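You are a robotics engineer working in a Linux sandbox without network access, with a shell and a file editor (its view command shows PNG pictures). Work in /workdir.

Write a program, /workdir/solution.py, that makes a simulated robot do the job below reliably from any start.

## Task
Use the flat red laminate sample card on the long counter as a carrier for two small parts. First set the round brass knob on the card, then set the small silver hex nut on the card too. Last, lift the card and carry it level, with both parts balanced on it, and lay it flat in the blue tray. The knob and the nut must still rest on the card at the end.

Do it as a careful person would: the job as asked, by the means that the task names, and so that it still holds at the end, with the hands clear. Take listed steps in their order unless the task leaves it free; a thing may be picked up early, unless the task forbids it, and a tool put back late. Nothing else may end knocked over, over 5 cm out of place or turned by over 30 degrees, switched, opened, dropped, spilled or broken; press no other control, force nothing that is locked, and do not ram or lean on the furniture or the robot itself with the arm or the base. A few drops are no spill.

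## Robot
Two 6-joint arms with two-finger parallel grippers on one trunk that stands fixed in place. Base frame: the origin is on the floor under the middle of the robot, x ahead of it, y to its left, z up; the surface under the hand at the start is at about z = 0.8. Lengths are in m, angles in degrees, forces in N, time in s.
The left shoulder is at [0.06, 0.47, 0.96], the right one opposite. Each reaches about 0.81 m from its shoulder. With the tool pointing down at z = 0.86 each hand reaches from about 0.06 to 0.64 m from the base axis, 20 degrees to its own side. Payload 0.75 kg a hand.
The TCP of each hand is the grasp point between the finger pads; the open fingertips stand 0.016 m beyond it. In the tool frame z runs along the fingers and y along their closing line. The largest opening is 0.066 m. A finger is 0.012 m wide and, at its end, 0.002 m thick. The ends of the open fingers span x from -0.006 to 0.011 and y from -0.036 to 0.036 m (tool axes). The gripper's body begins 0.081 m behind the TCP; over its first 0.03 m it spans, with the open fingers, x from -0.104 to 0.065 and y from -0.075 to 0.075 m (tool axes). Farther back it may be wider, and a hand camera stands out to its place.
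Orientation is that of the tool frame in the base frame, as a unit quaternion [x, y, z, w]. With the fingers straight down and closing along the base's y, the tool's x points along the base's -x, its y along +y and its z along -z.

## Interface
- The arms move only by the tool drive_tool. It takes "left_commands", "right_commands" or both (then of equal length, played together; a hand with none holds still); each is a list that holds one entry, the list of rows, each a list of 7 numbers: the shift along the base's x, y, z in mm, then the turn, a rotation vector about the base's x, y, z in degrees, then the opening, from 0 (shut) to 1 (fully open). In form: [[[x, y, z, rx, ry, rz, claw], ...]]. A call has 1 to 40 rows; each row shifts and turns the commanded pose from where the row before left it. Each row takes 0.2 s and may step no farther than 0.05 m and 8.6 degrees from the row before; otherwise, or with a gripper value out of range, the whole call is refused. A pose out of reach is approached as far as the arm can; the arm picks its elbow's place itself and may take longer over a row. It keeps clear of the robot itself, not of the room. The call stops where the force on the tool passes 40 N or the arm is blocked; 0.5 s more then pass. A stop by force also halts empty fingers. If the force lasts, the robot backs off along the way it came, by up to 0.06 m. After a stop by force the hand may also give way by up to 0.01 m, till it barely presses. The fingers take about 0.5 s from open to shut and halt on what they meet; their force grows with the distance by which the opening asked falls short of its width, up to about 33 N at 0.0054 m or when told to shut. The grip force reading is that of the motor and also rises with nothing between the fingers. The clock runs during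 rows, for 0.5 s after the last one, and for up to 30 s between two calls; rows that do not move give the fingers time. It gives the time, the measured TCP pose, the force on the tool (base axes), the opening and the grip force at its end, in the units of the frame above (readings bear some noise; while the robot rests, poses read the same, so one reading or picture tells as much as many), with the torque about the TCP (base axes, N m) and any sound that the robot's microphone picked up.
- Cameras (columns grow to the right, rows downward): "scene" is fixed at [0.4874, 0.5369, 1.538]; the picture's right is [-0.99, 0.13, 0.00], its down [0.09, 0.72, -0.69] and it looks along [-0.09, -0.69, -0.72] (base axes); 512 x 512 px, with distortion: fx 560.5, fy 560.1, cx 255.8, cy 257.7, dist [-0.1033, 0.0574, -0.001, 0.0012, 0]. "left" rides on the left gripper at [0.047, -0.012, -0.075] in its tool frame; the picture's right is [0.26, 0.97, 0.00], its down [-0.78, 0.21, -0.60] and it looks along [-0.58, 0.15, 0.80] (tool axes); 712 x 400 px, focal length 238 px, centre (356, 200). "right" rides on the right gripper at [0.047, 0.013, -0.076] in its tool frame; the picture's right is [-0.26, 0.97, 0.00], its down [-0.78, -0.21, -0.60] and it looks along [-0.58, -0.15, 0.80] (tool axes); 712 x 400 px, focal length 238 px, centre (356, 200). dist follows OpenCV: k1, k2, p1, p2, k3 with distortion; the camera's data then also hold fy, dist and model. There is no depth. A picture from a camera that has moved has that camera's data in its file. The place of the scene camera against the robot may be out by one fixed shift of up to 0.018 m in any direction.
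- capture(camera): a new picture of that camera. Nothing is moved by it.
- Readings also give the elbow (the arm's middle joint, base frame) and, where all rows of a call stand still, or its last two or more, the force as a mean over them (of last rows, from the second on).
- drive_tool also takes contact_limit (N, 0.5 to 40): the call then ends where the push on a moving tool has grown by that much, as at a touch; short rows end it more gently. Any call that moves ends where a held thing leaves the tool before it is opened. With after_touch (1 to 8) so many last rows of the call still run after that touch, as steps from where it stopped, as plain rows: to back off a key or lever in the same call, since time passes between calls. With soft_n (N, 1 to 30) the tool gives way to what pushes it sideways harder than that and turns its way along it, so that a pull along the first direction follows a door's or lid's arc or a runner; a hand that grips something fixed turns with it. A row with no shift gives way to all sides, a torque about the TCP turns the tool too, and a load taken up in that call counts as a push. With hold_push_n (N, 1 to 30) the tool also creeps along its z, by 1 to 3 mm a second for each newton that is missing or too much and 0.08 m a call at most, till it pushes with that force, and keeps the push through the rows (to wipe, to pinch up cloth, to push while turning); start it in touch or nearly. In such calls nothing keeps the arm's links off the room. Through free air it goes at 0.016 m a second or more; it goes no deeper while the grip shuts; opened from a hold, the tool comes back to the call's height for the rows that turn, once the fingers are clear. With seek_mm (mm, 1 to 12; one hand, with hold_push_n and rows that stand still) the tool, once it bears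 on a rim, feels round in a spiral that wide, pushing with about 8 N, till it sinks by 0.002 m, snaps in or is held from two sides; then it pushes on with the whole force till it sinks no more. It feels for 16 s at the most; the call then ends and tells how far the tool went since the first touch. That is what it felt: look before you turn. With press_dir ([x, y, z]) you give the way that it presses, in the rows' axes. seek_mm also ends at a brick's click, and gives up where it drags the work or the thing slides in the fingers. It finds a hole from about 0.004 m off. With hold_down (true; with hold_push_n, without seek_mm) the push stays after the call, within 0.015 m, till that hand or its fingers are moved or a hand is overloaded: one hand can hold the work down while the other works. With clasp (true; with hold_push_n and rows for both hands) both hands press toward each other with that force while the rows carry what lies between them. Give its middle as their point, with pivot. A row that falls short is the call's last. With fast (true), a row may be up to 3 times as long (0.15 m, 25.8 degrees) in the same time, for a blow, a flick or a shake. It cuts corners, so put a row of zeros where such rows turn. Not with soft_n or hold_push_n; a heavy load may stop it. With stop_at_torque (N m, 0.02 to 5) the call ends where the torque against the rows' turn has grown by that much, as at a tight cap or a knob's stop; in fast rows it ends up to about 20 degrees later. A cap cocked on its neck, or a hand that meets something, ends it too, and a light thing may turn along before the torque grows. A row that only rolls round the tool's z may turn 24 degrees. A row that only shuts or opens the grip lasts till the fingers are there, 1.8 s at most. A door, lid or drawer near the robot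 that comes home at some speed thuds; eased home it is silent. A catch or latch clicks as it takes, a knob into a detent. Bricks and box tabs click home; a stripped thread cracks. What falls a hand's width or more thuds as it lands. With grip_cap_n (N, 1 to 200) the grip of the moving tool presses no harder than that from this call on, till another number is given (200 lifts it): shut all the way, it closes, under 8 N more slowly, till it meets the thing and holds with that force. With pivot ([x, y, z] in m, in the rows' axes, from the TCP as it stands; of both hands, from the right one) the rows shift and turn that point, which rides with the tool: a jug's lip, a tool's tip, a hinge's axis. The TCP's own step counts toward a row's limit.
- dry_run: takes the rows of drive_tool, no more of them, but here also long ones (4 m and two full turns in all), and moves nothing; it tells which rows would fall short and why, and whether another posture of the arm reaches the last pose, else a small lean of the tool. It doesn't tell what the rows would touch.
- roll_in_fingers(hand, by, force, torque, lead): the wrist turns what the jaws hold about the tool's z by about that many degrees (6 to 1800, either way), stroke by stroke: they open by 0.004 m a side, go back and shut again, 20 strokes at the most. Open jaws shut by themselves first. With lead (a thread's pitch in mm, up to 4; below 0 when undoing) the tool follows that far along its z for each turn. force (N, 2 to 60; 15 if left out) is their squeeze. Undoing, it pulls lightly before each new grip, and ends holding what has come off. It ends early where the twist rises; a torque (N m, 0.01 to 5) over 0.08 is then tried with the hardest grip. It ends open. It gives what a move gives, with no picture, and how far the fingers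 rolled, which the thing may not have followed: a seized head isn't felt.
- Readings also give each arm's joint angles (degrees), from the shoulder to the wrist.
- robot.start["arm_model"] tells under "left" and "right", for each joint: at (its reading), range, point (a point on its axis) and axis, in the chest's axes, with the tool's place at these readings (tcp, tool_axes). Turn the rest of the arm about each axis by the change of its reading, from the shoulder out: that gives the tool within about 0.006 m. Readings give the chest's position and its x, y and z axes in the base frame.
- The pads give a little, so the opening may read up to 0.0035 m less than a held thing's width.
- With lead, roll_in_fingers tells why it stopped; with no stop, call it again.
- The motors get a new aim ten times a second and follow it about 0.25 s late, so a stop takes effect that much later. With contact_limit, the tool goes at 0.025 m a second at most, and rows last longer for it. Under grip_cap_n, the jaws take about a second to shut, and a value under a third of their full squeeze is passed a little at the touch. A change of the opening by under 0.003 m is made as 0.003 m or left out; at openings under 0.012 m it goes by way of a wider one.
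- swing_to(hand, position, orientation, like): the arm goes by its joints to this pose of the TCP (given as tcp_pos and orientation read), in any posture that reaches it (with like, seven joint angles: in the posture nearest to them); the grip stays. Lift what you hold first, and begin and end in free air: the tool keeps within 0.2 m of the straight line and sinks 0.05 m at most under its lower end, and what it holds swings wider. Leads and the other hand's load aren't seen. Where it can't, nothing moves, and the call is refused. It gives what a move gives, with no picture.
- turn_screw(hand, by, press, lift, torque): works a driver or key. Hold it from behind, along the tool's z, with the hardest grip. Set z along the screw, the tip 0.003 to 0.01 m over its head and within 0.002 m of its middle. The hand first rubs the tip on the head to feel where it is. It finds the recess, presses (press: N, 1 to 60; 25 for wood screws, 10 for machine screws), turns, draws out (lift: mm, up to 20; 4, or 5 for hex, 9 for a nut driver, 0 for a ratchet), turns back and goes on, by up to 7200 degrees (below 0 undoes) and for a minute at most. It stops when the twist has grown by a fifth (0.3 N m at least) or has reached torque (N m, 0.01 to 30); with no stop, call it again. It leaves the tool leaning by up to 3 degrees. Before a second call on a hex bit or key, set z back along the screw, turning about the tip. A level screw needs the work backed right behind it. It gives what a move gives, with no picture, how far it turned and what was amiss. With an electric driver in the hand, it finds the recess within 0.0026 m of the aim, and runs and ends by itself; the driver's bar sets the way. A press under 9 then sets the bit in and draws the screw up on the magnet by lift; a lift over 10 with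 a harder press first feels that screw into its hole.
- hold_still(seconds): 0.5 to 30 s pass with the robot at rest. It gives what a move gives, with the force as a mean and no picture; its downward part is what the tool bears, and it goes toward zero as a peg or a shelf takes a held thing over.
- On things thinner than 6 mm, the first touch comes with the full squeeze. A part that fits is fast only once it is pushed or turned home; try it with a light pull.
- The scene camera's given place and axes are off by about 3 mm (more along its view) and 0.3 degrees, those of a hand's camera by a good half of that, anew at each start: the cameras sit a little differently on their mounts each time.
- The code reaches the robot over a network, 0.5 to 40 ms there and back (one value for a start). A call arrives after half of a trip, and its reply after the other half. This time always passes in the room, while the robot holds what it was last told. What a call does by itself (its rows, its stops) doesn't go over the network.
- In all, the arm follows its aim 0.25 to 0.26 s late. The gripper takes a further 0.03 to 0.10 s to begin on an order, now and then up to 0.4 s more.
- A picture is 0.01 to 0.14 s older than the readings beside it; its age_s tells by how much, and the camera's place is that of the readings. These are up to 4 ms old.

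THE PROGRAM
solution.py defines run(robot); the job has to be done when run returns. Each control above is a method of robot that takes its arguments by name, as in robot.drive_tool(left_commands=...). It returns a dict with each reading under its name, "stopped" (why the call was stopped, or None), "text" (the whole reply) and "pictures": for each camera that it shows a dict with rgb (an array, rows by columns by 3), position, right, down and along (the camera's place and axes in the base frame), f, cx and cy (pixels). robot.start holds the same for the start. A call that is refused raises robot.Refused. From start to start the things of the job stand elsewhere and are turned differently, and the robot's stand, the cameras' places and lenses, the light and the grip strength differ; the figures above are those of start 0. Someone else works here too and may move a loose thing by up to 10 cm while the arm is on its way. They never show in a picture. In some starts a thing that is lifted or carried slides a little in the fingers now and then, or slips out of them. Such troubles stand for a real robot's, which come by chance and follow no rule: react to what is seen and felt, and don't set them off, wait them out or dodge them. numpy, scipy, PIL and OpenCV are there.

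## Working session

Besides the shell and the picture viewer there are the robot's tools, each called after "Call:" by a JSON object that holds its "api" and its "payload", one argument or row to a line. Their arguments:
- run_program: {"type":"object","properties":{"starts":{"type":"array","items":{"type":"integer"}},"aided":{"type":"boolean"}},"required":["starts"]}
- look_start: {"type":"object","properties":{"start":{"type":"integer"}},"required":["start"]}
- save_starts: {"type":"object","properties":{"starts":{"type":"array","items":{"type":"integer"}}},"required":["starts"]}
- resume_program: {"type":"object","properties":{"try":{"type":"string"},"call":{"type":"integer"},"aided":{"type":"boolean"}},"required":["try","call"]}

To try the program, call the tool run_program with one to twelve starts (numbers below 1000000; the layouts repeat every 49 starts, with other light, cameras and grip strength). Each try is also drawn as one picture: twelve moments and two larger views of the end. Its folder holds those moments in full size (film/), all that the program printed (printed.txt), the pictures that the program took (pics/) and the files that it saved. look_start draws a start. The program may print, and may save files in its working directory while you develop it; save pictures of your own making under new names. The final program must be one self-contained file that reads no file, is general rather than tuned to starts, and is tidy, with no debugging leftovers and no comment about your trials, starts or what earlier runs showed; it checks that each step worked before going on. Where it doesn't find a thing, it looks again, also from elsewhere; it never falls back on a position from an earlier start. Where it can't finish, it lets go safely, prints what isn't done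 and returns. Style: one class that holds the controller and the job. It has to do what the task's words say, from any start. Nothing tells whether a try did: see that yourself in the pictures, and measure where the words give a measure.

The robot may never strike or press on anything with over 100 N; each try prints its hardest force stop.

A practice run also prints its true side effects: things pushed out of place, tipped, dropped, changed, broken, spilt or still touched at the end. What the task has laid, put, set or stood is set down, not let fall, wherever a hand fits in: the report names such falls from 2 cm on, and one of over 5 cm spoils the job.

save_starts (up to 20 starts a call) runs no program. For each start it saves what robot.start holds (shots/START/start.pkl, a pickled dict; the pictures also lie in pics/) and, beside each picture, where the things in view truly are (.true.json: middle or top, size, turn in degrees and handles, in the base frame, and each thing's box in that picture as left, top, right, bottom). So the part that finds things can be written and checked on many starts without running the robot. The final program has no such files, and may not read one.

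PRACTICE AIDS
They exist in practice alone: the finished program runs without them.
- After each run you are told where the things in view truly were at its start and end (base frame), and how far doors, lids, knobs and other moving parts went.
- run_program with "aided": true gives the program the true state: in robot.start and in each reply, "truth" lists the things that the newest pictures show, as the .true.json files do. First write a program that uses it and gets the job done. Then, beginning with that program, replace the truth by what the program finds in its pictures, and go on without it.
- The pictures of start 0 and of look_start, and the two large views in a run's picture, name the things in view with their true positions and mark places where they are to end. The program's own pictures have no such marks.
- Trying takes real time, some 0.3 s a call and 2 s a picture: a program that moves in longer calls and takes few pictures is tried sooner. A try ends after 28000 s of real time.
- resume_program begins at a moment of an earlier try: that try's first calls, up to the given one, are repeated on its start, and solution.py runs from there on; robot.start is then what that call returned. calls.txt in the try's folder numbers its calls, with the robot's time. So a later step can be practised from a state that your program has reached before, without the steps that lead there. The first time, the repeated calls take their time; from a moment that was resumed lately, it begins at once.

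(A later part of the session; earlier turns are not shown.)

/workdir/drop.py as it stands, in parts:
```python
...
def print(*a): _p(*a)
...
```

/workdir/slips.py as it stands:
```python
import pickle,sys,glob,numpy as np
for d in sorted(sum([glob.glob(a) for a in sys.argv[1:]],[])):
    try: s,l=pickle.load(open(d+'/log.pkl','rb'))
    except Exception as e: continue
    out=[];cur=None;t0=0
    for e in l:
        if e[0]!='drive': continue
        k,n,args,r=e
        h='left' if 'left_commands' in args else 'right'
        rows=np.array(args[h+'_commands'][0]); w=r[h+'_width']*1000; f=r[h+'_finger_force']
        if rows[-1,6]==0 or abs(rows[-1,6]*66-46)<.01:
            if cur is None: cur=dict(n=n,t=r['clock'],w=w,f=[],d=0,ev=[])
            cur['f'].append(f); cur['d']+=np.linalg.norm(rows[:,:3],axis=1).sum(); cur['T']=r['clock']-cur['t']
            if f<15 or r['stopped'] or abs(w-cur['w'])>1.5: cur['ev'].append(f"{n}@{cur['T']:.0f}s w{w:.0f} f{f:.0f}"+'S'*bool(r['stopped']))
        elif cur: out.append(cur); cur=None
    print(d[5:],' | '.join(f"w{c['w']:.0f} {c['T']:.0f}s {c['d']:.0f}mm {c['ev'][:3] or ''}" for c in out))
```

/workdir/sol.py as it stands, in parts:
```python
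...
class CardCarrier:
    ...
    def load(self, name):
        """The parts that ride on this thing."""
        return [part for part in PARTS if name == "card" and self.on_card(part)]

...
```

```bash
cd /workdir && python3 slips.py 'runs/016*' 2>&1 | tail -40; echo; grep -n -B8 -A3 "slipped" runs/016_start37/trace.txt | cut -c1-210
```

```text
016_start17 w15 14s 287mm  | w15 13s 393mm  | w54 14s 404mm 
016_start19 w15 16s 473mm  | w17 13s 335mm ['84@4s w15 f34', '86@6s w15 f33', '87@7s w15 f33'] | w54 13s 388mm 
016_start37 w54 2s 76mm ['31@2s w45 f0S'] | w54 14s 419mm  | w15 13s 225mm  | w17 15s 453mm  | w54 4s 279mm ['176@4s w45 f0S'] | w54 2s 68mm ['203@2s w45 f0S'] | w54 14s 347mm 
016_start38 w15 14s 385mm  | w17 12s 272mm  | w54 3s 380mm ['121@3s w46 f0S'] | w54 14s 447mm 
016_start40 w54 13s 513mm  | w15 13s 281mm  | w17 13s 397mm  | w54 13s 511mm 
016_start41 w54 12s 333mm  | w15 14s 438mm  | w17 12s 433mm  | w54 13s 448mm 
016_start43 w15 13s 256mm  | w17 13s 311mm  | w54 15s 492mm 
016_start48 w54 2s 28mm ['31@2s w46 f0S'] | w54 14s 444mm  | w15 16s 358mm  | w17 12s 384mm  | w15 13s 152mm  | w54 15s 572mm 
016_start59 w15 12s 217mm  | w17 13s 497mm  | w54 13s 385mm 
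016_start87 w15 13s 346mm  | w17 12s 305mm  | w54 14s 460mm 
016_start90 w54 12s 302mm  | w15 14s 376mm  | w17 14s 455mm  | w54 15s 431mm 
016_start94 w15 17s 582mm  | w15 13s 375mm  | w54 15s 442mm 

42-  TOUCH 0.3 card[ 508. -101.  803.]y97t0 knob[375. 104. 813.]y82t0 nut[586.  77. 803.]y-64t0
43-  28 search l card [510.8 -99. ] s1.47 err[2.8 2. ]
44-  28 see l card ok=True [510.3 -95.9] y95 b0.800 s1.47 err[2.3 5.1] z[ 0.  -0.1  0.2 -1.8  0.7 -1.4]
45-  GRIP w53.9 f30.3 card[ 508. -102.  803.]y97t0 knob[375. 104. 813.]y82t0 nut[586.  77. 803.]y-64t0
46-  30 search s tray [ 424.7 -227.7] s1.53 err[7.7 1.3]
47-  30 see s tray ok=True [ 423.6 -228.5] y164 b0.800 s1.53 err[6.6 0.5] 
48-   STOP 31 stopped in row 5 (left hand): the held thing left the tool; the commanded pose is now the 
49-  31 t52 l go [507.7 -69.4 854. ][-84.2  45. ] e[  1.4  -0.8 -16.2][0.1 0. ] F[-13.8  12.1  -1.4] w44.8 card[ 508. -101.  803.]y97t0
50:Looking again: the card slipped out of the fingers.
51-  33 t56 l go [509.2 -70.2 867.8][-84.  45.] e[-0.6  0.5  0. ][-0.   0.5] F[ 9.2 -7.7 -6.7] w56.7 
52-  34 t57 l go [506.  -39.8 950. ][-84.  45.] e[-2.9  2.4 -3.5][-0.1 -0.3] F[ 21.9 -18.7  -0.2] w56.7 
53-  35 t61 l go [ 120.  220. 1020.][-70.   0.] e[ 1.8 -0.3 -3.7][ 1.1 -0.6] F[  3.9 -13.3   2.6] w56.7 
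--
237-  172 search r card [386.1   3.5] s1.17 err[3.1 4.5]
238-  172 see r card ok=True [385.6   3.7] y60 b0.800 s1.17 err[2.6 4.7] z[-0.2 -0.1 -0.5  2.4 -0.8  0.4]
239-  GRIP w53.9 f29.9 card[383.   0. 803.]y59t0 knob[393.  14. 819.]y84t0 nut[382. -30. 810.]y-29t0
240-  174 search s tray [ 422.5 -224.8] s1.29 err[5.5 4.2]
241-  174 see s tray ok=True [ 421.4 -225.5] y163 b0.800 s1.29 err[4.4 3.5] 
242-  175 t242 r go [388.7   8.3 810. ][60.4 10. ] e[-1.4 -0.1 -1.3][-0.2 -0.6] F[-0.2 -1.9 -9.9] w53.9 card[382.  -2. 811.]y59t0
243-   STOP 176 stopped in row 6 (right hand): the held thing left the tool; the commanded pose is now the
244-  176 t245 r go [ 421.4 -225.5  854. ][45. 10.] e[-20.8 148.2  -0.3][ 9.7 -0.1] F[-1.1 -3.4 -1.3] w44.8 card[388. -47. 803.]y57t0
245:Looking again: the card slipped out of the fingers.
246-  178 t248 r go [400.6 -77.2 883.7][54.7  9.9] e[-1.6 -0.8 -3.6][-0.2 -0.3] F[-0.3 -0.4 -8.4] w56.7 
247-  179 t250 r go [402.6 -74.4 950. ][54.7  9.9] e[-0.7 -1.1 -1.6][-0.1 -0.3] F[ 1.4  0.4 -8. ] w56.7 
248-  180 t253 r go [ 120. -220. 1020.][70.  0.] e[ 1.1 -3.4 -6.7][ 0.  -0.1] F[ 5.2 13.2  3.1] w56.7 
--
281-  TOUCH 0.7 card[388. -47. 803.]y57t0 knob[398. -34. 819.]y81t0 nut[385. -77. 809.]y-31t0
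282-  200 search r card [391.1 -43.2] s1.17 err[3.1 3.8]
283-  200 see r card ok=True [389.6 -44.6] y58 b0.800 s1.17 err[1.6 2.4] z[-0.1 -0.  -0.6  2.2 -0.3  0.3]
284-  GRIP w53.9 f29.8 card[388. -47. 803.]y57t0 knob[398. -34. 819.]y82t0 nut[385. -77. 810.]y-31t0
285-  202 search s tray [ 418.2 -220.4] s1.17 err[1.2 8.6]
286-  202 see s tray ok=True [ 421.  -221.4] y163 b0.800 s1.17 err[4.  7.6] 
287-   STOP 203 stopped in row 7 (right hand): the held thing left the tool; the commanded pose is now the
288-  203 t282 r go [392.5 -37.7 854. ][58.1  5. ] e[ 0.5  0.9 -1.8][ 0.  -0.1] F[ 8.  11.1  2.1] w44.8 card[387. -49. 803.]y57t0
289:Looking again: the card slipped out of the fingers.
290-  205 t285 r go [393.  -36.8 882.2][58.1  4.9] e[-1.9 -1.2 -3.2][ 0.2 -0.5] F[-1.   0.  -7.7] w57.0 
291-  206 t287 r go [397.1 -30.2 950. ][58.1  4.9] e[-1.5 -1.4 -3.2][-0.1 -0.5] F[-17.5 -22.4  -6.7] w57.0 
292-  207 t290 r go [ 120. -220. 1020.][70.  0.] e[ -0.1  -3.7 -10.3][-0.1 -0.3] F[ 4.5 12.8  2.8] w57.0 
```

```bash
cd /workdir && grep -n -B7 -A2 "slipped" runs/016_start48/trace.txt runs/016_start38/trace.txt | cut -d/ -f3- | cut -c1-200; cat lg.py
```

```text
trace.txt-43-  28 search r card [ 624.4 -114.1] s1.71 err[ 5.4 -4.1]
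trace.txt-44-  28 see r card ok=True [ 623. -115.] y159 b0.800 s1.71 err[ 4. -5.] z[ 0.3  0.  -0.1 -2.5  0.1  0.6]
trace.txt-45-  GRIP w53.8 f29.6 card[ 621. -107.  803.]y-22t0 knob[434. 177. 813.]y161t0 nut[454. -43. 803.]y-83t0
trace.txt-46-  30 search s tray [ 494.9 -358.9] s1.27 err[ 2.9 -3.9]
trace.txt-47-  30 see s tray ok=True [ 494.3 -359.5] y157 b0.800 s1.27 err[ 2.3 -4.5] 
trace.txt-48-   STOP 31 stopped in row 3 (right hand): the held thing left the tool; the commanded pose is now the
trace.txt-49-  31 t50 r go [ 597.9 -104.4  810. ][-20.9  40. ] e[1.7 2.4 8.6][0.1 0.3] F[-7.1 -7.9 -0.1] w46.1 card[ 619. -106.  803.]y-21t0
trace.txt:50:Looking again: the card slipped out of the fingers.
trace.txt-51-  33 t53 r go [ 599.6 -101.9  848.6][-20.9  40.3] e[0.5 0.3 0.5][-0.   0.2] F[23.1 21.3 -5.1] w58.1 
trace.txt-52-  34 t55 r go [569.3 -90.4 950. ][-20.9  40.3] e[-0.3 -2.1 -3.5][ 0.1 -0. ] F[-2.8 -4.4 -8.9] w58.1 
--
trace.txt-162-  117 see r card ok=True [513.4  22.5] y76 b0.800 s1.19 err[ 4.4 -1.5] z[ 0.1 -0.  -0.2 -0.7 -0.6 -1.5]
trace.txt-163-  GRIP w53.8 f27.1 card[510.  23. 803.]y75t0 knob[516.  38. 819.]y119t0 nut[501.  -1. 810.]y0t0
trace.txt-164-  119 search s tray [ 545.1 -282.5] s1.34 err[8.1 2.5]
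trace.txt-165-  119 see s tray ok=True [ 544.6 -283.5] y30 b0.800 s1.34 err[7.6 1.5] 
trace.txt-166-  120 t185 r go [515.6  33.  810. ][75.9 35. ] e[1.5 1.1 2.7][0.1 0.2] F[23.7 22.1 -6.2] w53.8 card[509.  22. 810.]y75t0
trace.txt-167-   STOP 121 stopped in row 5 (right hand): the held thing left the tool; the commanded pose is now the
trace.txt-168-  121 t187 r go [ 544.6 -283.5  854. ][105.  35.] e[-22.4 247.2 -41.8][-22.9   0.2] F[-11.9  -8.7  -0.9] w45.6 card[509.  10. 803.]y76t0
trace.txt:169:Looking again: the card slipped out of the fingers.
trace.txt-170-  123 t191 r go [522.3 -36.3 842.2][82.1 35.2] e[ 0.7 -1.5 -3.7][-0.4 -0. ] F[-1.3 -0.7 -9.2] w57.6 
trace.txt-171-  124 t193 r go [518.4 -64.1 950. ][82.1 35.2] e[-1.7 -1.7 -1.9][ 0. -0.] F[-1.6  0.7 -8.6] w57.6 
import pickle,sys,numpy as np
np.set_printoptions(precision=1,suppress=True,linewidth=200)
s,l=pickle.load(open(sys.argv[1]+'/log.pkl','rb'))
a,b=int(sys.argv[2]),int(sys.argv[3])
for k,n,args,r in l:
    if k=='drive' and a<=n<=b:
        h='left' if 'left_commands' in args else 'right'
        rows=np.array(args[h+'_commands'][0])
        print(n,h,len(rows),'sum',rows[:,:6].sum(0),'claw',rows[:,6]*66,'t',r['clock'],'w',r[h+'_width'],'f',r[h+'_finger_force'],r['stopped'])
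        if len(sys.argv)>4: print(r['text'])
        print('    ',[(t['name'][:5],np.array(t['centre'])*1000,t['tilt']) for t in r.get('truth',[]) if t['name'][:3] in('lam','cab','hex')])
```

```bash
cd /workdir && sed -n 22,49p runs/016_start48/trace.txt | cut -c1-200; python3 lg.py runs/016_start48 29 31 v | cut -c1-700; echo; sed -n 28,49p runs/016_start37/trace.txt | cut -c1-200;  python3 lg.py runs/016_start37 29 31 | cut -c1-400
```

```text
  13 see r card ok=True [555.4 -93.1] y159 b0.800 s1.57 err[ 5.4 -2.1] z[ 0.2 -0.1 -0.2 -2.1 -0.2  0.8]
  13 search r knob [ 566.4 -113.6] s0.59 err[ 132.4 -290.6]
  13 search r nut [ 573.4 -112.1] s0.09 err[119.4 -69.1]
TAKE card right cost 2.0
  14 t33 r go [546.1 -89.6 834.7][-21.1  30. ] e[-0.4  0.4 -2.6][-0.  -0.4] F[-20.1 -21.4   2. ] w66.0 
  15 search r card [ 625.6 -112.9] s1.70 err[ 6.6 -2.9]
  15 see r card ok=True [ 624.9 -114. ] y159 b0.800 s1.70 err[ 5.9 -4. ] z[ 0.3  0.1 -0.2 -2.7  0.   0.6]
  16 t35 r go [556.6 -88.  892.7][-20.8  40. ] e[0.5 0.2 1.3][-0.4 -0.3] F[ 3.   1.6 -7.1] w66.0 
  17 search r card [ 625.2 -113.7] s1.81 err[ 6.2 -3.7]
  17 see r card ok=True [ 625.1 -114.5] y159 b0.800 s1.81 err[ 6.1 -4.5] z[ 0.3  0.2 -0.2 -2.8  0.1  1. ]
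  18 t37 r go [584.2 -98.7 832.4][-21.1  40. ] e[ 0.5  2.9 -4. ][-0.3  0.1] F[-23.1 -21.9   2. ] w66.0 
  19 search r card [ 625.3 -114.2] s1.77 err[ 6.3 -4.2]
  19 see r card ok=True [ 624.1 -114.4] y159 b0.800 s1.77 err[ 5.1 -4.4] z[ 0.3  0.1 -0.2 -2.7  0.   0.7]
  20 t38 r go [ 597.9 -104.4  816. ][-20.9  40. ] e[ 1.9  6.1 -0.3][0.2 0.3] F[-25.5 -25.1   2.1] w66.0 
  21 t39 r go [ 597.9 -104.4  809. ][-20.9  40. ] e[ 0.8  1.6 -8.4][-0.2  0.1] F[11.8 14.4  2.5] w66.0 
  22 t40 r tc [ 597.9 -104.4  806. ][-20.9  40. ] e[1.2 2.2 3.5][0.2 0.5] F[21.4 20.8 -6.3] w66.0 
  23 t41 r tc [ 597.9 -104.4  803. ][-20.9  40. ] e[ 0.1  1.6 -1.2][0.1 0.1] F[-14.4 -12.9   4.6] w66.0 
  24 t42 r tc [ 597.9 -104.4  800. ][-20.9  40. ] e[0.9 1.7 4.6][-0.3 -0. ] F[17.3 17.7 -5.9] w66.0 
  25 t43 r tc [ 597.9 -104.4  797. ][-20.9  40. ] e[0.6 1.4 3.6][0.3 0.1] F[0.6 2.2 4.3] w66.0 
  26 t44 r tc [ 597.9 -104.4  794. ][-20.9  40. ] e[0.9 1.5 6.7][0.1 0.3] F[-13.5 -12.2   5. ] w66.0 
  TOUCH 0.7 card[ 619. -110.  803.]y-21t0 knob[434. 177. 813.]y161t0 nut[454. -43. 803.]y-83t0
  28 search r card [ 624.4 -114.1] s1.71 err[ 5.4 -4.1]
  28 see r card ok=True [ 623. -115.] y159 b0.800 s1.71 err[ 4. -5.] z[ 0.3  0.  -0.1 -2.5  0.1  0.6]
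  GRIP w53.8 f29.6 card[ 621. -107.  803.]y-22t0 knob[434. 177. 813.]y161t0 nut[454. -43. 803.]y-83t0
  30 search s tray [ 494.9 -358.9] s1.27 err[ 2.9 -3.9]
  30 see s tray ok=True [ 494.3 -359.5] y157 b0.800 s1.27 err[ 2.3 -4.5] 
   STOP 31 stopped in row 3 (right hand): the held thing left the tool; the commanded pose is now the
  31 t50 r go [ 597.9 -104.4  810. ][-20.9  40. ] e[1.7 2.4 8.6][0.1 0.3] F[-7.1 -7.9 -0.1] w46.1 card[ 619. -106.  803.]y-21t0
29 right 9 sum [0. 0. 0. 0. 0. 0.] claw [66. 62. 58. 54. 50. 46. 46. 46. 46.] t 47.3 w 0.0538 f 29.6 None
clock: 47.3
left_tcp_pos: [0.122, 0.217, 1.0401]
left_orientation: [0.574, 0.819, -0.002, 0.001]
left_ft_force: [1.4, -4.1, -0.4]
left_mean force: [1.4, -3.75, -0.01]
left_wrist_torque: [0.06, -0.03, -0.02]
left_width: 0.066
left_finger_force: 0.0
left_joint angles: [76.2, -18.6, 0.0, 113.1, 0.1, 85.4, 6.0]
left_elbow: [0.0509, 0.508, 1.2629]
right_tcp_pos: [0.5912, -0.0992, 0.8164]
right_orientation: [0.179, 0.928, -0.048, 0.322]
right_ft_force: [12.1, 12.3, -0.2]
right_mean force: [0.15, 0.31, -1.0]
right_wrist_torque: [-0.15, 0.15, -0.16]
right_width: 0.0538
right_finger_force: 29.6
right_joint angles: [44.8, 62.4, 0.0, 41.5, -38.4, 63.2, 80.4]
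right_elbow: [0.2678, -0.2629, 1.0459]
right joints allow a turn about the tool's z of: [90.0, -250.0]
chest position: [-0.0, 0.0, 0.96]
chest axes: [[1.0, 0.0, 0.0], [0.0, 1.0, 0.0], [0.0, 0.0, 1.0]]
     [('cabin', array([434., 177., 813.]), 0), ('lamin', array([ 621., -107.,  803.]), 0), ('hex n', array([454., -43., 803.]), 0)]
31 right 3 sum [ 1.8  0.9 27.7  0.8 -0.8 -0.1] claw [46. 46. 46.] t 49.5 w 0.0461 f 0.0 stopped in row 3 (right hand): the held thing left the tool; the commanded pose is now the measured one
clock: 49.5
left_tcp_pos: [0.1216, 0.2171, 1.0402]
left_orientation: [0.574, 0.819, -0.002, 0.0]
left_ft_force: [-1.3, 4.7, -5.2]
left_wrist_torque: [-0.41, -0.2, 0.03]
left_width: 0.066
left_finger_force: 0.1
left_joint angles: [76.2, -18.6, 0.0, 113.1, 0.2, 85.4, 6.0]
left_elbow: [0.0509, 0.508, 1.2629]
right_tcp_pos: [0.592, -0.099, 0.8326]
right_orientation: [0.177, 0.929, -0.05, 0.323]
right_ft_force: [-7.1, -7.9, -0.1]
right_wrist_torque: [0.18, 0.03, 0.08]
right_width: 0.0461
right_finger_force: 0.0
right_joint angles: [44.8, 61.3, 0.0, 40.7, -37.9, 64.8, 78.8]
right_elbow: [0.2671, -0.2649, 1.0521]
right joints allow a turn about the tool's z of: [90.0, -250.0]
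chest position: [-0.0, 0.0, 0.96]
chest axes: [[1.0, 0.0, 0.0], [0.0, 1.0, 0.0], [0.0, 0.0, 1.0]]
stopped in row 3 (right hand): the held thing left the tool; the commanded pose is now the measured one
     [('cabin', array([434., 177., 813.]), 0), ('lamin', array([ 619., -106.,  803.]), 0), ('hex n', array([454., -43., 803.]), 0)]

  15 see l card ok=True [ 509.7 -124.1] y95 b0.800 s0.97 err[  1.7 -23.1] z[-0.   0.2  0.1 -0.8  0.6 -0.1]
  16 t37 l go [501.3 -36.  883.4][-84.6  50. ] e[ 0.2 -0.5  4.7][-0.4  0.4] F[ 22.4 -16.5  -4.2] w66.1 
  17 search l card [ 507.9 -101.9] s1.52 err[-0.1 -0.9]
  17 see l card ok=True [509.  -97.5] y96 b0.800 s1.52 err[1.  3.5] z[ 0.   0.1  0.2 -1.1  0.5 -0.9]
  18 t39 l go [504.4 -51.1 830.9][-84.3  45. ] e[-0.8 -0.  -2.8][0.2 0.1] F[-21.5  19.1   2.4] w66.1 
  19 search l card [509.2 -97.2] s1.76 err[1.2 3.8]
  19 see l card ok=True [510.6 -97.3] y96 b0.800 s1.76 err[2.6 3.7] z[ 0.   0.   0.2 -1.3  0.3 -1.2]
  20 t40 l go [507.7 -69.4 816. ][-84.2  45. ] e[-0.   0.6 -2.5][ 0.1 -0.2] F[-24.1  21.5   3.8] w66.1 
  21 t41 l go [507.7 -69.4 809. ][-84.2  45. ] e[-1.  -1.1 -0.4][-0.2  0.1] F[-16.7  13.4   4.7] w66.1 
  22 t42 l tc [507.7 -69.4 806. ][-84.2  45. ] e[ 0.6 -0.4  1.1][0.3 0. ] F[ 9.9 -9.1 -1.7] w66.1 
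  23 t43 l tc [507.7 -69.4 803. ][-84.2  45. ] e[-0.5 -0.2 -2.5][ 0.1 -0.1] F[-24.1  20.4   3.6] w66.1 
  24 t44 l tc [507.7 -69.4 800. ][-84.2  45. ] e[ 1.6 -1.2  3.4][-0.   0.2] F[ 7.4 -5.  -1.8] w66.1 
  25 t45 l tc [507.7 -69.4 797. ][-84.2  45. ] e[ 1.6 -1.3  3.5][0.2 0.5] F[10.4 -6.9  7.6] w66.1 
  26 t46 l tc [507.7 -69.4 794. ][-84.2  45. ] e[ 1.7 -1.3  6.3][0.2 0.8] F[13.2 -9.8  9.1] w66.1 
  TOUCH 0.3 card[ 508. -101.  803.]y97t0 knob[375. 104. 813.]y82t0 nut[586.  77. 803.]y-64t0
  28 search l card [510.8 -99. ] s1.47 err[2.8 2. ]
  28 see l card ok=True [510.3 -95.9] y95 b0.800 s1.47 err[2.3 5.1] z[ 0.  -0.1  0.2 -1.8  0.7 -1.4]
  GRIP w53.9 f30.3 card[ 508. -102.  803.]y97t0 knob[375. 104. 813.]y82t0 nut[586.  77. 803.]y-64t0
  30 search s tray [ 424.7 -227.7] s1.53 err[7.7 1.3]
  30 see s tray ok=True [ 423.6 -228.5] y164 b0.800 s1.53 err[6.6 0.5] 
   STOP 31 stopped in row 5 (left hand): the held thing left the tool; the commanded pose is now the 
  31 t52 l go [507.7 -69.4 854. ][-84.2  45. ] e[  1.4  -0.8 -16.2][0.1 0. ] F[-13.8  12.1  -1.4] w44.8 card[ 508. -101.  803.]y97t0
29 left 9 sum [0. 0. 0. 0. 0. 0.] claw [66. 62. 58. 54. 50. 46. 46. 46. 46.] t 49.8 w 0.0539 f 30.3 None
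     [('cabin', array([375., 104., 813.]), 0), ('lamin', array([ 508., -102.,  803.]), 0), ('hex n', array([586.,  77., 803.]), 0)]
31 left 8 sum [-3.8 -1.1 75.5 -0.9 -1.1 -0.1] claw [46. 46. 46. 46. 46. 46. 46. 46.] t 51.8 w 0.0448 f 0.0 stopped in row 5 (left hand): the held thing left the tool; the commanded pose is now the measured one
     [('cabin', array([375., 104., 813.]), 0), ('lamin', array([ 508., -101.,  803.]), 0), ('hex n', array([586.,  77., 803.]), 0)]
```

```bash
cd /workdir && cat > cards.py <<'E'
import pickle,sys,glob,numpy as np
for d in sorted(sum([glob.glob(a) for a in sys.argv[1:]],[])):
    try: s,l=pickle.load(open(d+'/log.pkl','rb'))
    except Exception: continue
    T={}; cur=None; out=[]; lastpose=None; last=None
    for k,n,a,r in l:
        if k in('drive','cap'):
            for t in r.get('truth') or []: T[t['name']]=t
            if k=='drive':
                if cur is not None:
                    c=T.get('laminate sample')
                    if c: cur['tilt']=max(cur['tilt'],c['tilt'])
                    if r['stopped'] and 'left the tool' in r['stopped']: cur['slip']=(round(r['clock']-cur['t0'],1), round((r[cur['h']+'_tcp_pos'][2]-cur['z0'])*1000))
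                else: last=r; lastT=dict(T)
                prev=(r,dict(T))
        else:
            if r['held']=='card' and cur is None:
                cur=dict(h=a,pose=lastpose,tilt=0,slip=None)
                g=[x for x in l if x[0]=='drive' and x[1]<n and 0.049<x[3][a+'_width']<0.058 and x[3][a+'_finger_force']>8]
                gs=[x for x in l if x[0]=='drive' and x[1]<n and np.abs(np.array(x[2].get(a+'_commands',[[[1]*7]])[0])[:,:6]).sum()==0]
                g=gs[-1][3]; cur['t0']=g['clock']; cur['z0']=g[a+'_tcp_pos'][2]; cur['f']=g[a+'_finger_force']
                GT={t['name']:t for t in g.get('truth') or []}; c=GT.get('laminate sample'); kn=GT.get('cabinet knob')
                cur['off']=np.linalg.norm(lastpose[:2]-c['centre'][:2])*1000 if c else -1
                cur['load']=bool(kn and c and np.linalg.norm(np.subtract(kn['centre'],c['centre'])[:2])<0.045)
                r0=prev[0]; c=prev[1].get('laminate sample')
                if c: cur['tilt']=c['tilt']
                if r0['stopped'] and 'left the tool' in r0['stopped']: cur['slip']=(round(r0['clock']-cur['t0'],1), round((r0[a+'_tcp_pos'][2]-cur['z0'])*1000))
            if r['held']!='card' and cur is not None: out.append(cur); cur=None
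            lastpose=r['pose']
    print(d[5:],' | '.join(f"{c['h'][0]} {'L' if c['load'] else 'e'} t{np.degrees(c['pose'][4]):.0f} off{c['off']:.0f} f{c['f']:.0f} ct{c['tilt']}"+(f" SLIP{c['slip']}" if c['slip'] else '') for c in out))
E
python3 cards.py 'runs/00[89]*' 'runs/01[0-46]*'
```

```text
008_start0 
008_start1 
008_start10 r L t0 off7 f32 ct3 SLIP(14.1, 12) | r L t0 off17 f32 ct1
008_start15 l e t30 off3 f30 ct1 | r L t10 off10 f30 ct3
008_start18 l e t15 off15 f31 ct1 | r L t10 off8 f30 ct1
008_start19 r L t5 off19 f32 ct2
008_start2 r e t40 off12 f33 ct1 | r L t10 off5 f33 ct1
008_start21 r L t25 off7 f26 ct2
008_start23 l e t5 off6 f24 ct1 | r L t15 off2 f23 ct1
008_start25 l L t20 off9 f28 ct1 | r L t5 off12 f28 ct1
008_start44 
008_start9 r e t40 off17 f32 ct2 | r L t5 off18 f33 ct6Traceback (most recent call last):
  File "/workdir/cards.py", line 17, in <module>
    if r['held']=='card' and cur is None:
       ~^^^^^^^^
TypeError: 'NoneType' object is not subscriptable
```

```bash
cd /workdir && sed -i 's/^        else:$/        elif k=="move":/' cards.py && python3 cards.py 'runs/009*' 'runs/01[0-46]*'
```

```text
012_start0 r L t15 off26 f32 ct0
012_start10 r L t0 off12 f32 ct1
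012_start19 r L t0 off19 f32 ct1 SLIP(4.5, 18) | r L t0 off17 f32 ct31 SLIP(7.2, 56)
013_start0 r L t20 off27 f32 ct1
013_start1 r L t35 off4 f24 ct5
013_start15 l e t30 off7 f30 ct2 | r L t15 off10 f31 ct1
013_start18 l e t15 off17 f30 ct1 | r L t10 off9 f30 ct1
013_start19 r L t0 off18 f32 ct1 SLIP(3.4, 54)
013_start2 r L t40 off12 f33 ct1
013_start24 r L t10 off6 f33 ct1
013_start25 l e t15 off11 f28 ct1 | r L t15 off15 f28 ct1
013_start29 l L t40 off7 f21 ct1
013_start33 r e t30 off13 f33 ct1 | r L t15 off10 f32 ct0
013_start44 r L t20 off13 f30 ct1
013_start9 r e t40 off19 f33 ct2 | r L t0 off11 f33 ct1
014_start19 r L t0 off19 f32 ct1
014_start54 r L t10 off15 f20 ct3
014_start59 r L t0 off11 f28 ct1 SLIP(3.6, 54) | r L t5 off13 f28 ct1
014_start68 r L t0 off16 f21 ct1
014_start81 r L t25 off19 f26 ct1
014_start86 l e t40 off31 f32 ct1 | r L t5 off10 f29 ct1
014_start87 r L t35 off12 f33 ct1 SLIP(4.4, 56)
014_start89 r L t20 off10 f19 ct1
014_start90 l e t40 off8 f24 ct1 | r L t10 off13 f23 ct1
014_start92 l L t30 off11 f22 ct1
014_start94 r L t0 off3 f32 ct1
014_start97 r e t30 off7 f33 ct1 | r L t20 off10 f32 ct1
016_start17 r L t0 off8 f28 ct0
016_start19 r L t0 off19 f32 ct2
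016_start37 l e t45 off33 f30 ct0 SLIP(2.0, 38) | r e t15 off3 f30 ct1 | r L t10 off10 f30 ct0 SLIP(3.5, 53) | r L t5 off10 f30 ct0 SLIP(2.4, 48) | r L t5 off11 f29 ct1
016_start38 r L t35 off11 f27 ct0 SLIP(3.2, 7) | r L t35 off9 f29 ct1
016_start40 r e t20 off12 f29 ct1 | r L t15 off15 f30 ct2
016_start41 l e t50 off22 f30 ct1 | r L t0 off11 f30 ct1
016_start43 l L t35 off11 f29 ct1
016_start48 r e t40 off23 f30 ct0 SLIP(2.2, 16) | r e t40 off22 f31 ct3 | r L t25 off8 f29 ct3
016_start59 r L t0 off13 f28 ct1
016_start87 r L t35 off11 f32 ct1
016_start90 l e t40 off10 f24 ct1 | r L t10 off13 f24 ct1
016_start94 r L t0 off3 f33 ct1
```

```bash
cd /workdir && grep -n -B7 "not where" runs/016_start90/trace.txt runs/016_start19/trace.txt runs/016_start17/trace.txt runs/016_start38/trace.txt | sed 's/runs.016_//;s/.trace.txt//' | cut -c1-190; grep -n -A14 "TRANSFER card None" runs/016_start48/trace.txt | head -60 | cut -c1-190;  grep -n "TRANSFER\|after" runs/016_start48/trace.txt | cut -c1-220
```

```text
start90-124-  95 t132 l go [576.1 143.1 950. ][-60.  25.] e[ 0.1 -0.9 -3.2][-0.2 -0. ] F[-22.4  11.2  -5.2] w65.8 
start90-125-  96 t133 l go [576.1 143.1 901.2][-60.  25.] e[-0.1  0.2 -1.4][-0.1  0. ] F[ 2.9 -1.3  5.3] w65.8 
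start90-126-  98 search l nut [582.1 123.3] s1.19 err[ 5.1 -0.7]
start90-127-  98 see l nut ok=True [584.1 121.7] y6 b0.800 s1.19 err[ 7.1 -2.3] z[-0.1 -0.  -0.2 -0.1 -1.  -0.4]
start90-128-  99 t137 l go [580.1 127.3 835.4][-54.3  25. ] e[ 0.2  0.6 -2.3][-0.1 -0.1] F[ 3.6 -1.5  5. ] w33.8 
start90-129-  100 search l nut [671.3 201.9] s0.04 err[120.3  30.9]
start90-130-  GRIP w33.8 f0.0 card[385.   5. 803.]y-90t0 knob[387. -13. 819.]y-140t0 nut[551. 171. 803.]y97t0
start90:131:Looking again: the nut is not where it was.
--
start90-162-  120 t166 l tc [534.1 204.8 797. ][-54.1   5. ] e[0.6 0.3 2.4][0.1 0. ] F[-0.9  0.8  9.5] w33.6 
start90-163-  121 t166 l tc [534.1 204.8 794. ][-54.1   5. ] e[0.9 0.3 5.3][0.3 0.1] F[ 4.1 -2.2 14.3] w33.1 
start90-164-  122 t167 l tc [534.1 204.8 791. ][-54.1   5. ] e[1.  0.3 8.2][0.4 0.1] F[ 4.3 -1.2 18.7] w33.0 
start90-165-  TOUCH -0.8 card[385.   5. 803.]y-90t0 knob[387. -13. 819.]y-140t0 nut[530. 207. 803.]y95t0
start90-166-  124 search l nut [532.3 204. ] s1.16 err[ 2.3 -3. ]
start90-167-  124 see l nut ok=False [532.3 204. ] y-26 b0.800 s1.16 err[ 2.3 -3. ] z[-0.1 -0.  -0.2  0.1 -0.5 -0.5]
start90-168-  GRIP w33.8 f0.1 card[385.   5. 803.]y-90t0 knob[387. -13. 819.]y-140t0 nut[530. 207. 803.]y95t0
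start90:169:Looking again: the nut is not where it was.
--
start19-28-  16 t33 l go [405.  108.  913.6][30. 30.] e[-0.7  0.4 -0.1][ 0.2 -0.8] F[ 2.7 -2.7  5.8] w65.9 
start19-29-  18 search l knob [441.1 124.7] s1.50 err[3.1 1.7]
start19-30-  18 see l knob ok=True [442.1 124.8] y-2 b0.800 s1.50 err[4.1 1.8] z[-0.  -0.5 -0.3  1.  -0.   0.5]
start19-31-  19 t37 l go [433.3 120.1 849.2][28.3 30. ] e[-0.  -0.4 -3.1][-0.  -0.2] F[ 2.3 -5.7  5.1] w49.9 
start19-32-  20 search l knob [386.1 143.8] s1.15 err[6.1 9.8]
start19-33-  20 see l knob ok=False [386.1 143.8] y0 b0.800 s1.15 err[6.1 9.8] z[-0.  -0.5 -0.3  1.  -0.   0.5]
start19-34-  GRIP w49.9 f0.0 card[ 306. -147.  803.]y154t0 knob[380. 134. 813.]y41t0 nut[505. -75. 803.]y-37t0
start19:35:Looking again: the knob is not where it was.
--
start17-27-  15 t43 l go [465.4  87.8 950. ][ 0. 40.] e[1.1 0.8 2.9][ 0.2 -0. ] F[ 12.1 -17.2  -1.5] w65.9 
start17-28-  16 t44 l go [465.4  87.8 907.2][ 0. 40.] e[-0.5 -2.6 -2.3][-0.3  0. ] F[ 2.6 -2.9  5.7] w65.9 
start17-29-  18 search l knob [502.5  78.3] s1.24 err[  1.5 -12.7]
start17-30-  18 see l knob ok=True [499.7  77.8] y-2 b0.800 s1.24 err[ -1.3 -13.2] z[-0.1 -0.1  0.   2.1  0.4  0.4]
start17-31-  19 t47 l go [483.9  78.3 846.9][-1.6 40. ] e[ 0.   0.9 -2.3][ 0.2 -0.3] F[-11.4  13.7   3.8] w49.9 
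start17-32-  20 search l knob [599.7 161.3] s0.34 err[142.7 110.3]
start17-33-  GRIP w49.9 f0.0 card[441. -79. 803.]y-101t0 knob[457.  51. 813.]y77t0 nut[631.  52. 803.]y78t0
start17:34:Looking again: the knob is not where it was.
--
start38-27-  15 t46 l go [563.7 137.1 950. ][-45.  25.] e[-1.7  0.4 -0.6][ 0.  -0.1] F[-17.6   9.3  -3.6] w66.0 
start38-28-  16 t47 l go [563.7 137.1 915.7][-45.  25.] e[ 0.4 -0.  -1.5][-0.2 -0.4] F[ 2.8 -1.7  6.5] w66.0 
start38-29-  18 search l knob [581.6 121.2] s1.69 err[2.6 0.2]
start38-30-  18 see l knob ok=True [580.2 122.6] y-3 b0.800 s1.69 err[1.2 1.6] z[ 0.1  0.1  0.1 -2.   0.9 -0.3]
start38-31-  19 t50 l go [575.6 127.6 849.9][-47.5  25. ] e[ 0.6 -0.4 -1. ][-0.2  0.1] F[-15.4   8.6   2.3] w49.9 
start38-32-  20 search l knob [527.2  36.6] s0.41 err[ 16.2 -88.4]
start38-33-  GRIP w49.9 f0.1 card[508.  23. 803.]y75t0 knob[511. 125. 813.]y131t0 nut[609. -70. 803.]y10t0
start38:34:Looking again: the knob is not where it was.
255:TRANSFER card None card[404.  48. 803.]y29t0 knob[422.  54. 819.]y94t0 nut[384.  37. 809.]y-91t0
256-  190 t257 l go [ 120.  220. 1020.][-70.   0.] e[ 0.8  3.3 -5.4][-0.1  0. ] F[  4.  -13.    2.3] w26.4 
257-  191 t262 r go [ 464.9 -410.3 1022.6][60. 25.] e[-3.4 -2.7 -3.7][0.5 0.4] F[-15.5   1.9  -6.9] w28.8 
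258-  192 search r tray [ 490.9 -362.9] s1.24 err[-1.1 -7.9]
259-  192 see r tray ok=True [ 490.1 -361.7] y155 b0.800 s1.24 err[-1.9 -6.7] z[ 0.3 -0.2 -0.1 -2.4  0.9  1.4]
260-  193 t265 r go [ 120. -220. 1020.][70.  0.] e[-4.1  1.4 -4. ][ 0.5 -0.7] F[ -1.6 -12.6  -9.5] w28.8 
261-  194 search s tray [ 495.1 -360.7] s1.90 err[ 3.1 -5.7]
262-  194 see s tray ok=True [ 493.9 -360. ] y156 b0.800 s1.90 err[ 1.9 -5. ] 
263-  195 t269 r go [390.3  37.1 950. ][32. 25.] e[ 1.1 -5.  -3.4][-0.6 -1.2] F[-12.1 -19.8  -5.3] w28.8 
264-  196 t270 r go [390.3  37.1 901.2][32. 25.] e[ 2.5  0.3 -0.5][-0.3 -0.3] F[3.8 5.9 6.4] w28.8 
265-  198 search r card [409.2  43.7] s1.13 err[ 5.2 -4.3]
266-  198 see r card ok=True [403.6  41.1] y29 b0.800 s1.13 err[-0.4 -6.9] z[ 0.3 -0.4  0.1 -1.9  1.2  1.3]
267-  198 search r knob [425.1  49.1] s1.34 err[ 3.1 -4.9]
268-  198 see r knob ok=True [425.4  49.2] y3 b0.806 s1.34 err[ 3.4 -4.8] z[ 0.3 -0.4  0.1 -1.8  1.1  1.4]
269-  198 search r nut [383.6  32.1] s0.95 err[-0.4 -4.9]
18:TRANSFER card namespace(name='card', xy=array([0.4, 0. ]), yaw=np.float64(0.5235987755982988), base=0.8) card[550. -91. 803.]y-21t0 knob[434. 177. 813.]y161t0 nut[454. -43. 803.]y-83t0
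60:TRANSFER card namespace(name='card', xy=array([0.4, 0. ]), yaw=np.float64(0.5235987755982988), base=0.8) card[ 619. -106.  803.]y-21t0 knob[434. 177. 813.]y161t0 nut[454. -43. 803.]y-83t0
98:  after card[403.  48. 803.]y30t0 knob[434. 177. 813.]y161t0 nut[454. -43. 803.]y-83t0
99:TRANSFER knob None card[403.  48. 803.]y30t0 knob[434. 177. 813.]y161t0 nut[454. -43. 803.]y-83t0
149:  after card[402.  48. 803.]y30t0 knob[427.  63. 819.]y101t0 nut[454. -43. 803.]y-83t0
150:TRANSFER nut None card[402.  48. 803.]y30t0 knob[427.  63. 819.]y101t0 nut[454. -43. 803.]y-83t0
197:  after card[403.  49. 803.]y30t0 knob[428.  64. 819.]y101t0 nut[383.  39. 809.]y-90t0
198:TRANSFER knob None card[403.  49. 803.]y30t0 knob[428.  64. 819.]y101t0 nut[383.  39. 809.]y-90t0
254:  after card[404.  48. 803.]y29t0 knob[422.  54. 819.]y94t0 nut[384.  37. 809.]y-91t0
255:TRANSFER card None card[404.  48. 803.]y29t0 knob[422.  54. 819.]y94t0 nut[384.  37. 809.]y-91t0
313:  after card[ 496. -368.  807.]y60t0 knob[ 507. -353.  823.]y125t0 nut[ 484. -387.  813.]y-60t0
```

```bash
cd /workdir && sed -n 99,149p runs/016_start48/trace.txt | cut -c1-200; ls runs/016_start90/pics | tail -50 | head -30
```

```text
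TRANSFER knob None card[403.  48. 803.]y30t0 knob[434. 177. 813.]y161t0 nut[454. -43. 803.]y-83t0
  68 t105 r go [ 120. -220. 1020.][70.  0.] e[-3.4 -0.7 -7.8][1.4 0.7] F[ 4.3 14.   3.4] w66.0 
  69 t108 l go [393.9  46.8 950. ][-15.  20.] e[ 1.4 -1.1 -1.4][-0.  -0.8] F[-11.7  16.5  -4.6] w66.0 
  70 t110 l go [393.9  46.8 902.5][-15.  20.] e[ 1.4 -0.3  1.2][ 0.1 -0.4] F[ 1.4 -2.7  6.7] w66.0 
  71 search l card [400.5  48.3] s1.33 err[-2.5  0.3]
  71 see l card ok=True [397.1  63.7] y32 b0.800 s1.33 err[-5.9 15.7] z[ 0.1 -0.4 -0.1 -0.8  3.  -0.4]
  72 t111 l go [386.8  66.5 902.5][-15.  20.] e[-0.3 -1.4  2.1][-0.2 -0.2] F[ 11.2 -18.   -0.6] w66.0 
  73 search l card [397.4  64. ] s1.45 err[-5.6 16. ]
  73 see l card ok=True [397.7  62.2] y33 b0.800 s1.45 err[-5.3 14.2] z[ 0.1 -0.5 -0.2 -0.4  3.1 -0.4]
  73 search l knob [420.7  61.2] s0.57 err[ -13.3 -115.8]
  73 search l nut [424.7  69.2] s0.16 err[-29.3 112.2]
TAKE knob left cost 1.0
  74 t113 l go [383.3  67.4 950. ][-15.  20.] e[ 0.2 -0.2 -0.7][-0.   0.1] F[ 2.  -0.1 -9.5] w66.0 
  75 t115 l go [426.9 158.4 950. ][45. 20.] e[ 0.3 -1.2 -2.4][ 0.1 -0.6] F[-13.   14.2  -3. ] w66.0 
  76 t116 l go [426.9 158.4 917. ][45. 20.] e[-0.5 -0.8 -1.8][ 0.1 -0.3] F[ 2.8 -1.5  5.9] w66.0 
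  78 search l knob [423.5 192.5] s1.56 err[-10.5  15.5]
  78 see l knob ok=True [423.6 192. ] y-1 b0.800 s1.56 err[-10.4  15. ] z[ 0.1 -0.5 -0.2 -0.5  3.  -0.3]
  79 t120 l go [421.7 188.8 850.4][59. 20.] e[ 1.  -0.1 -2.6][-0.  -0.2] F[ 1.4 -1.7  5.6] w49.9 
  80 search l knob [429.1 191.5] s1.49 err[-4.9 14.5]
  80 see l knob ok=True [428.9 191.8] y0 b0.800 s1.49 err[-5.1 14.8] z[ 0.1 -0.1 -0.1 -0.9  2.8 -0. ]
  81 t121 l go [428.9 191.8 816. ][60.3 20. ] e[-1.5  0.6 -0.2][-0.4 -0.3] F[ 1.7 -3.4  6. ] w49.9 
  82 t122 l go [428.9 191.8 809. ][60.3 20. ] e[-1.2  1.3 -1.3][-0.1  0. ] F[-4.9  4.5  3.7] w49.9 
  83 t123 l tc [428.9 191.8 806. ][60.3 20. ] e[ 0.1 -0.7  1.9][-0.  -0.3] F[-11.9   9.9   3.2] w49.9 
  84 t124 l tc [428.9 191.8 803. ][60.3 20. ] e[ 0.6 -0.   0.9][-0.2 -0.1] F[ 1.4 -1.9  5.4] w49.9 
  85 t125 l tc [428.9 191.8 800. ][60.3 20. ] e[0.7 0.2 3.1][-0.2 -0. ] F[-5.9  4.5  7.9] w50.2 
  86 t126 l tc [428.9 191.8 797. ][60.3 20. ] e[ 1.1 -0.2  6.1][-0.5  0.1] F[-5.3  6.  12.2] w50.9 
  TOUCH 3.1 card[403.  48. 803.]y30t0 knob[434. 177. 813.]y161t0 nut[454. -43. 803.]y-83t0
  88 t128 l go [428.9 191.8 825.6][60.3 20. ] e[ 0.7 -0.2 -0.4][ 0.1 -0.2] F[ 0.   1.7 -8.9] w49.9 
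  89 t130 l go [428.9 191.8 817.6][60.3 20. ] e[ 0.8 -1.4  0.9][-0.1 -0.1] F[ 1.5 -1.9  5.5] w49.9 
  90 search l knob [429.9 191.3] s1.50 err[-4.1 14.3]
  90 see l knob ok=True [430.7 191.5] y-5 b0.800 s1.50 err[-3.3 14.5] z[ 0.1  0.1 -0.1 -1.5  2.7  0.6]
  GRIP w15.4 f33.1 card[403.  48. 803.]y30t0 knob[433. 178. 813.]y162t0 nut[454. -43. 803.]y-83t0
  92 t136 l go [428.9 191.8 870.5][60.3 20. ] e[ 1.7  1.4 -1.4][-0.1  0.1] F[-0.6  0.4 -8.8] w15.6 knob[434. 180. 868.]y162t6
  93 t140 l go [412.2  71.5 834.5][ 0. 20.] e[ 0.5 -0.9  1.7][ 0.3 -0.3] F[-9.7 15.1  1.5] w14.9 knob[412.  58. 838.]y101t8
  94 search l card [408.   66.4] s1.04 err[ 5.  18.4]
  94 see l card ok=True [409.6  64.2] y33 b0.800 s1.04 err[ 6.6 16.2] z[ 0.1 -0.  -0.2 -1.4  2.5  0.5]
  95 t141 l go [423.9  73.7 834.5][ 0. 20.] e[ 0.  -1.   0.7][-0.1 -0.3] F[-11.7  13.6   1.4] w14.9 knob[423.  61. 836.]y101t8
  96 search l card [413.8  66.5] s0.98 err[10.8 18.5]
  96 see l card ok=True [414.  66.] y33 b0.800 s0.98 err[11. 18.] z[ 0.1 -0.  -0.2 -1.5  2.5  0.5]
  97 t142 l go [428.4  75.4 836.5][ 0. 20.] e[-0.5  1.2 -1.3][-0.3 -0.4] F[ 1.6 -3.3 -9.1] w14.9 knob[427.  65. 836.]y101t8
  98 t143 l go [428.4  75.4 829.5][ 0. 20.] e[ 0.9 -0.8  1.8][0.2 0. ] F[-1.6  0.   4.3] w14.9 knob[428.  63. 832.]y102t8
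  99 t144 l tc [428.4  75.4 826.5][ 0. 20.] e[ 0.4 -1.2  1.3][0.1 0. ] F[ 1.3 -4.   5.7] w14.9 knob[427.  62. 828.]y101t8
  100 t145 l tc [428.4  75.4 823.5][ 0. 20.] e[ 0.1 -1.1  0.9][-0.1  0. ] F[ 1.3 -2.9  5.7] w14.9 knob[427.  63. 825.]y101t8
  101 t146 l tc [428.4  75.4 820.5][ 0. 20.] e[-0.3 -0.1  0.4][-0.1  0. ] F[ 1.9 -2.2  5.2] w14.9 knob[427.  64. 821.]y101t8
  102 t147 l tc [428.4  75.4 817.5][ 0. 20.] e[ 0.6 -0.1  3. ][0.  0.3] F[ 3.  -3.9  7.2] w14.9 knob[427.  64. 821.]y101t7
  103 t148 l tc [428.4  75.4 814.5][ 0. 20.] e[ 1.3 -0.5  5.2][-0.1  0.5] F[ 1.8 -1.5  8.9] w14.9 knob[427.  63. 820.]y101t5
  104 t149 l tc [428.4  75.4 811.5][ 0. 20.] e[ 1.8 -0.9  6.3][-0.2  0.6] F[ 1.9 -1.8 10.9] w14.6 knob[427.  63. 819.]y101t0
  TOUCH -2.7 card[402.  48. 803.]y30t0 knob[427.  63. 819.]y101t0 nut[454. -43. 803.]y-83t0
  107 t154 l go [428.4  75.4 847.8][ 0. 20.] e[ 0.6 -0.   1.2][0.2 0.1] F[-0.7  0.6 -9.7] w26.6 
  108 t155 l go [420.7  75.4 950. ][ 0. 20.] e[1.2 0.7 1.1][0.4 0.4] F[ 1.4  0.3 -7.9] w26.6 
  after card[402.  48. 803.]y30t0 knob[427.  63. 819.]y101t0 nut[454. -43. 803.]y-83t0
073_left.json
073_left.png
087_left.json
087_left.png
092_left.json
092_left.png
111_left.json
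111_left.png
117_left.json
117_left.png
119_left.json
119_left.png
123_scene.json
123_scene.png
128_left.json
128_left.png
133_left.json
133_left.png
136_left.json
136_left.png
147_left.json
147_left.png
150_scene.json
150_scene.png
154_left.json
154_left.png
160_left.json
160_left.png
162_left.json
162_left.png
```

```bash
cd /workdir && ls runs/016_start48/pics | grep png | tr '\n' ' '; echo; ls runs/016_start90/pics | grep png | tr '\n' ' '; cat mont.py
```

```text
000_left.png 000_right.png 000_scene.png 004_scene.png 007_right.png 009_scene.png 011_left.png 017_right.png 019_right.png 021_right.png 024_right.png 034_right.png 037_scene.png 045_scene.png 050_right.png 053_right.png 063_right.png 066_scene.png 070_scene.png 088_left.png 091_left.png 097_left.png 099_left.png 110_left.png 115_left.png 117_left.png 136_right.png 142_right.png 144_right.png 155_right.png 159_right.png 162_right.png 180_left.png 182_left.png 185_left.png 187_left.png 200_left.png 205_left.png 207_left.png 225_right.png 227_scene.png 231_right.png 233_right.png 243_right.png 253_right.png 255_scene.png 258_scene.png 271_right.png 
000_left.png 000_right.png 000_scene.png 004_scene.png 007_right.png 009_scene.png 011_left.png 017_left.png 019_left.png 030_left.png 041_left.png 044_scene.png 047_scene.png 065_left.png 071_left.png 073_left.png 087_left.png 092_left.png 111_left.png 117_left.png 119_left.png 123_scene.png 128_left.png 133_left.png 136_left.png 147_left.png 150_scene.png 154_left.png 160_left.png 162_left.png 173_left.png 178_left.png 193_right.png 196_scene.png 199_right.png 201_right.png 212_right.png 214_scene.png 217_scene.png 232_right.png import sys,cv2,numpy as np,os
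# usage: mont.py out cols scale files...
out,cols,sc=sys.argv[1],int(sys.argv[2]),float(sys.argv[3]); fs=sys.argv[4:]
ims=[cv2.resize(cv2.imread(f),None,fx=sc,fy=sc,interpolation=cv2.INTER_AREA if sc<1 else cv2.INTER_CUBIC) for f in fs]
H=max(i.shape[0] for i in ims);W=max(i.shape[1] for i in ims)
rows=(len(ims)+cols-1)//cols
M=np.zeros((rows*H,cols*W,3),np.uint8)
for k,(i,f) in enumerate(zip(ims,fs)):
    cv2.putText(i,os.path.basename(f)[:-4],(5,18),0,.55,(0,255,255),1)
    M[k//cols*H:k//cols*H+i.shape[0],k%cols*W:k%cols*W+i.shape[1]]=i
cv2.imwrite(out,M)
```

```bash
cd /workdir && python3 mont.py m.jpg 2 1 runs/016_start48/pics/{091,110,115,117}_left.png runs/016_start90/pics/{136,147}_left.png
```

```text
(no output)
```

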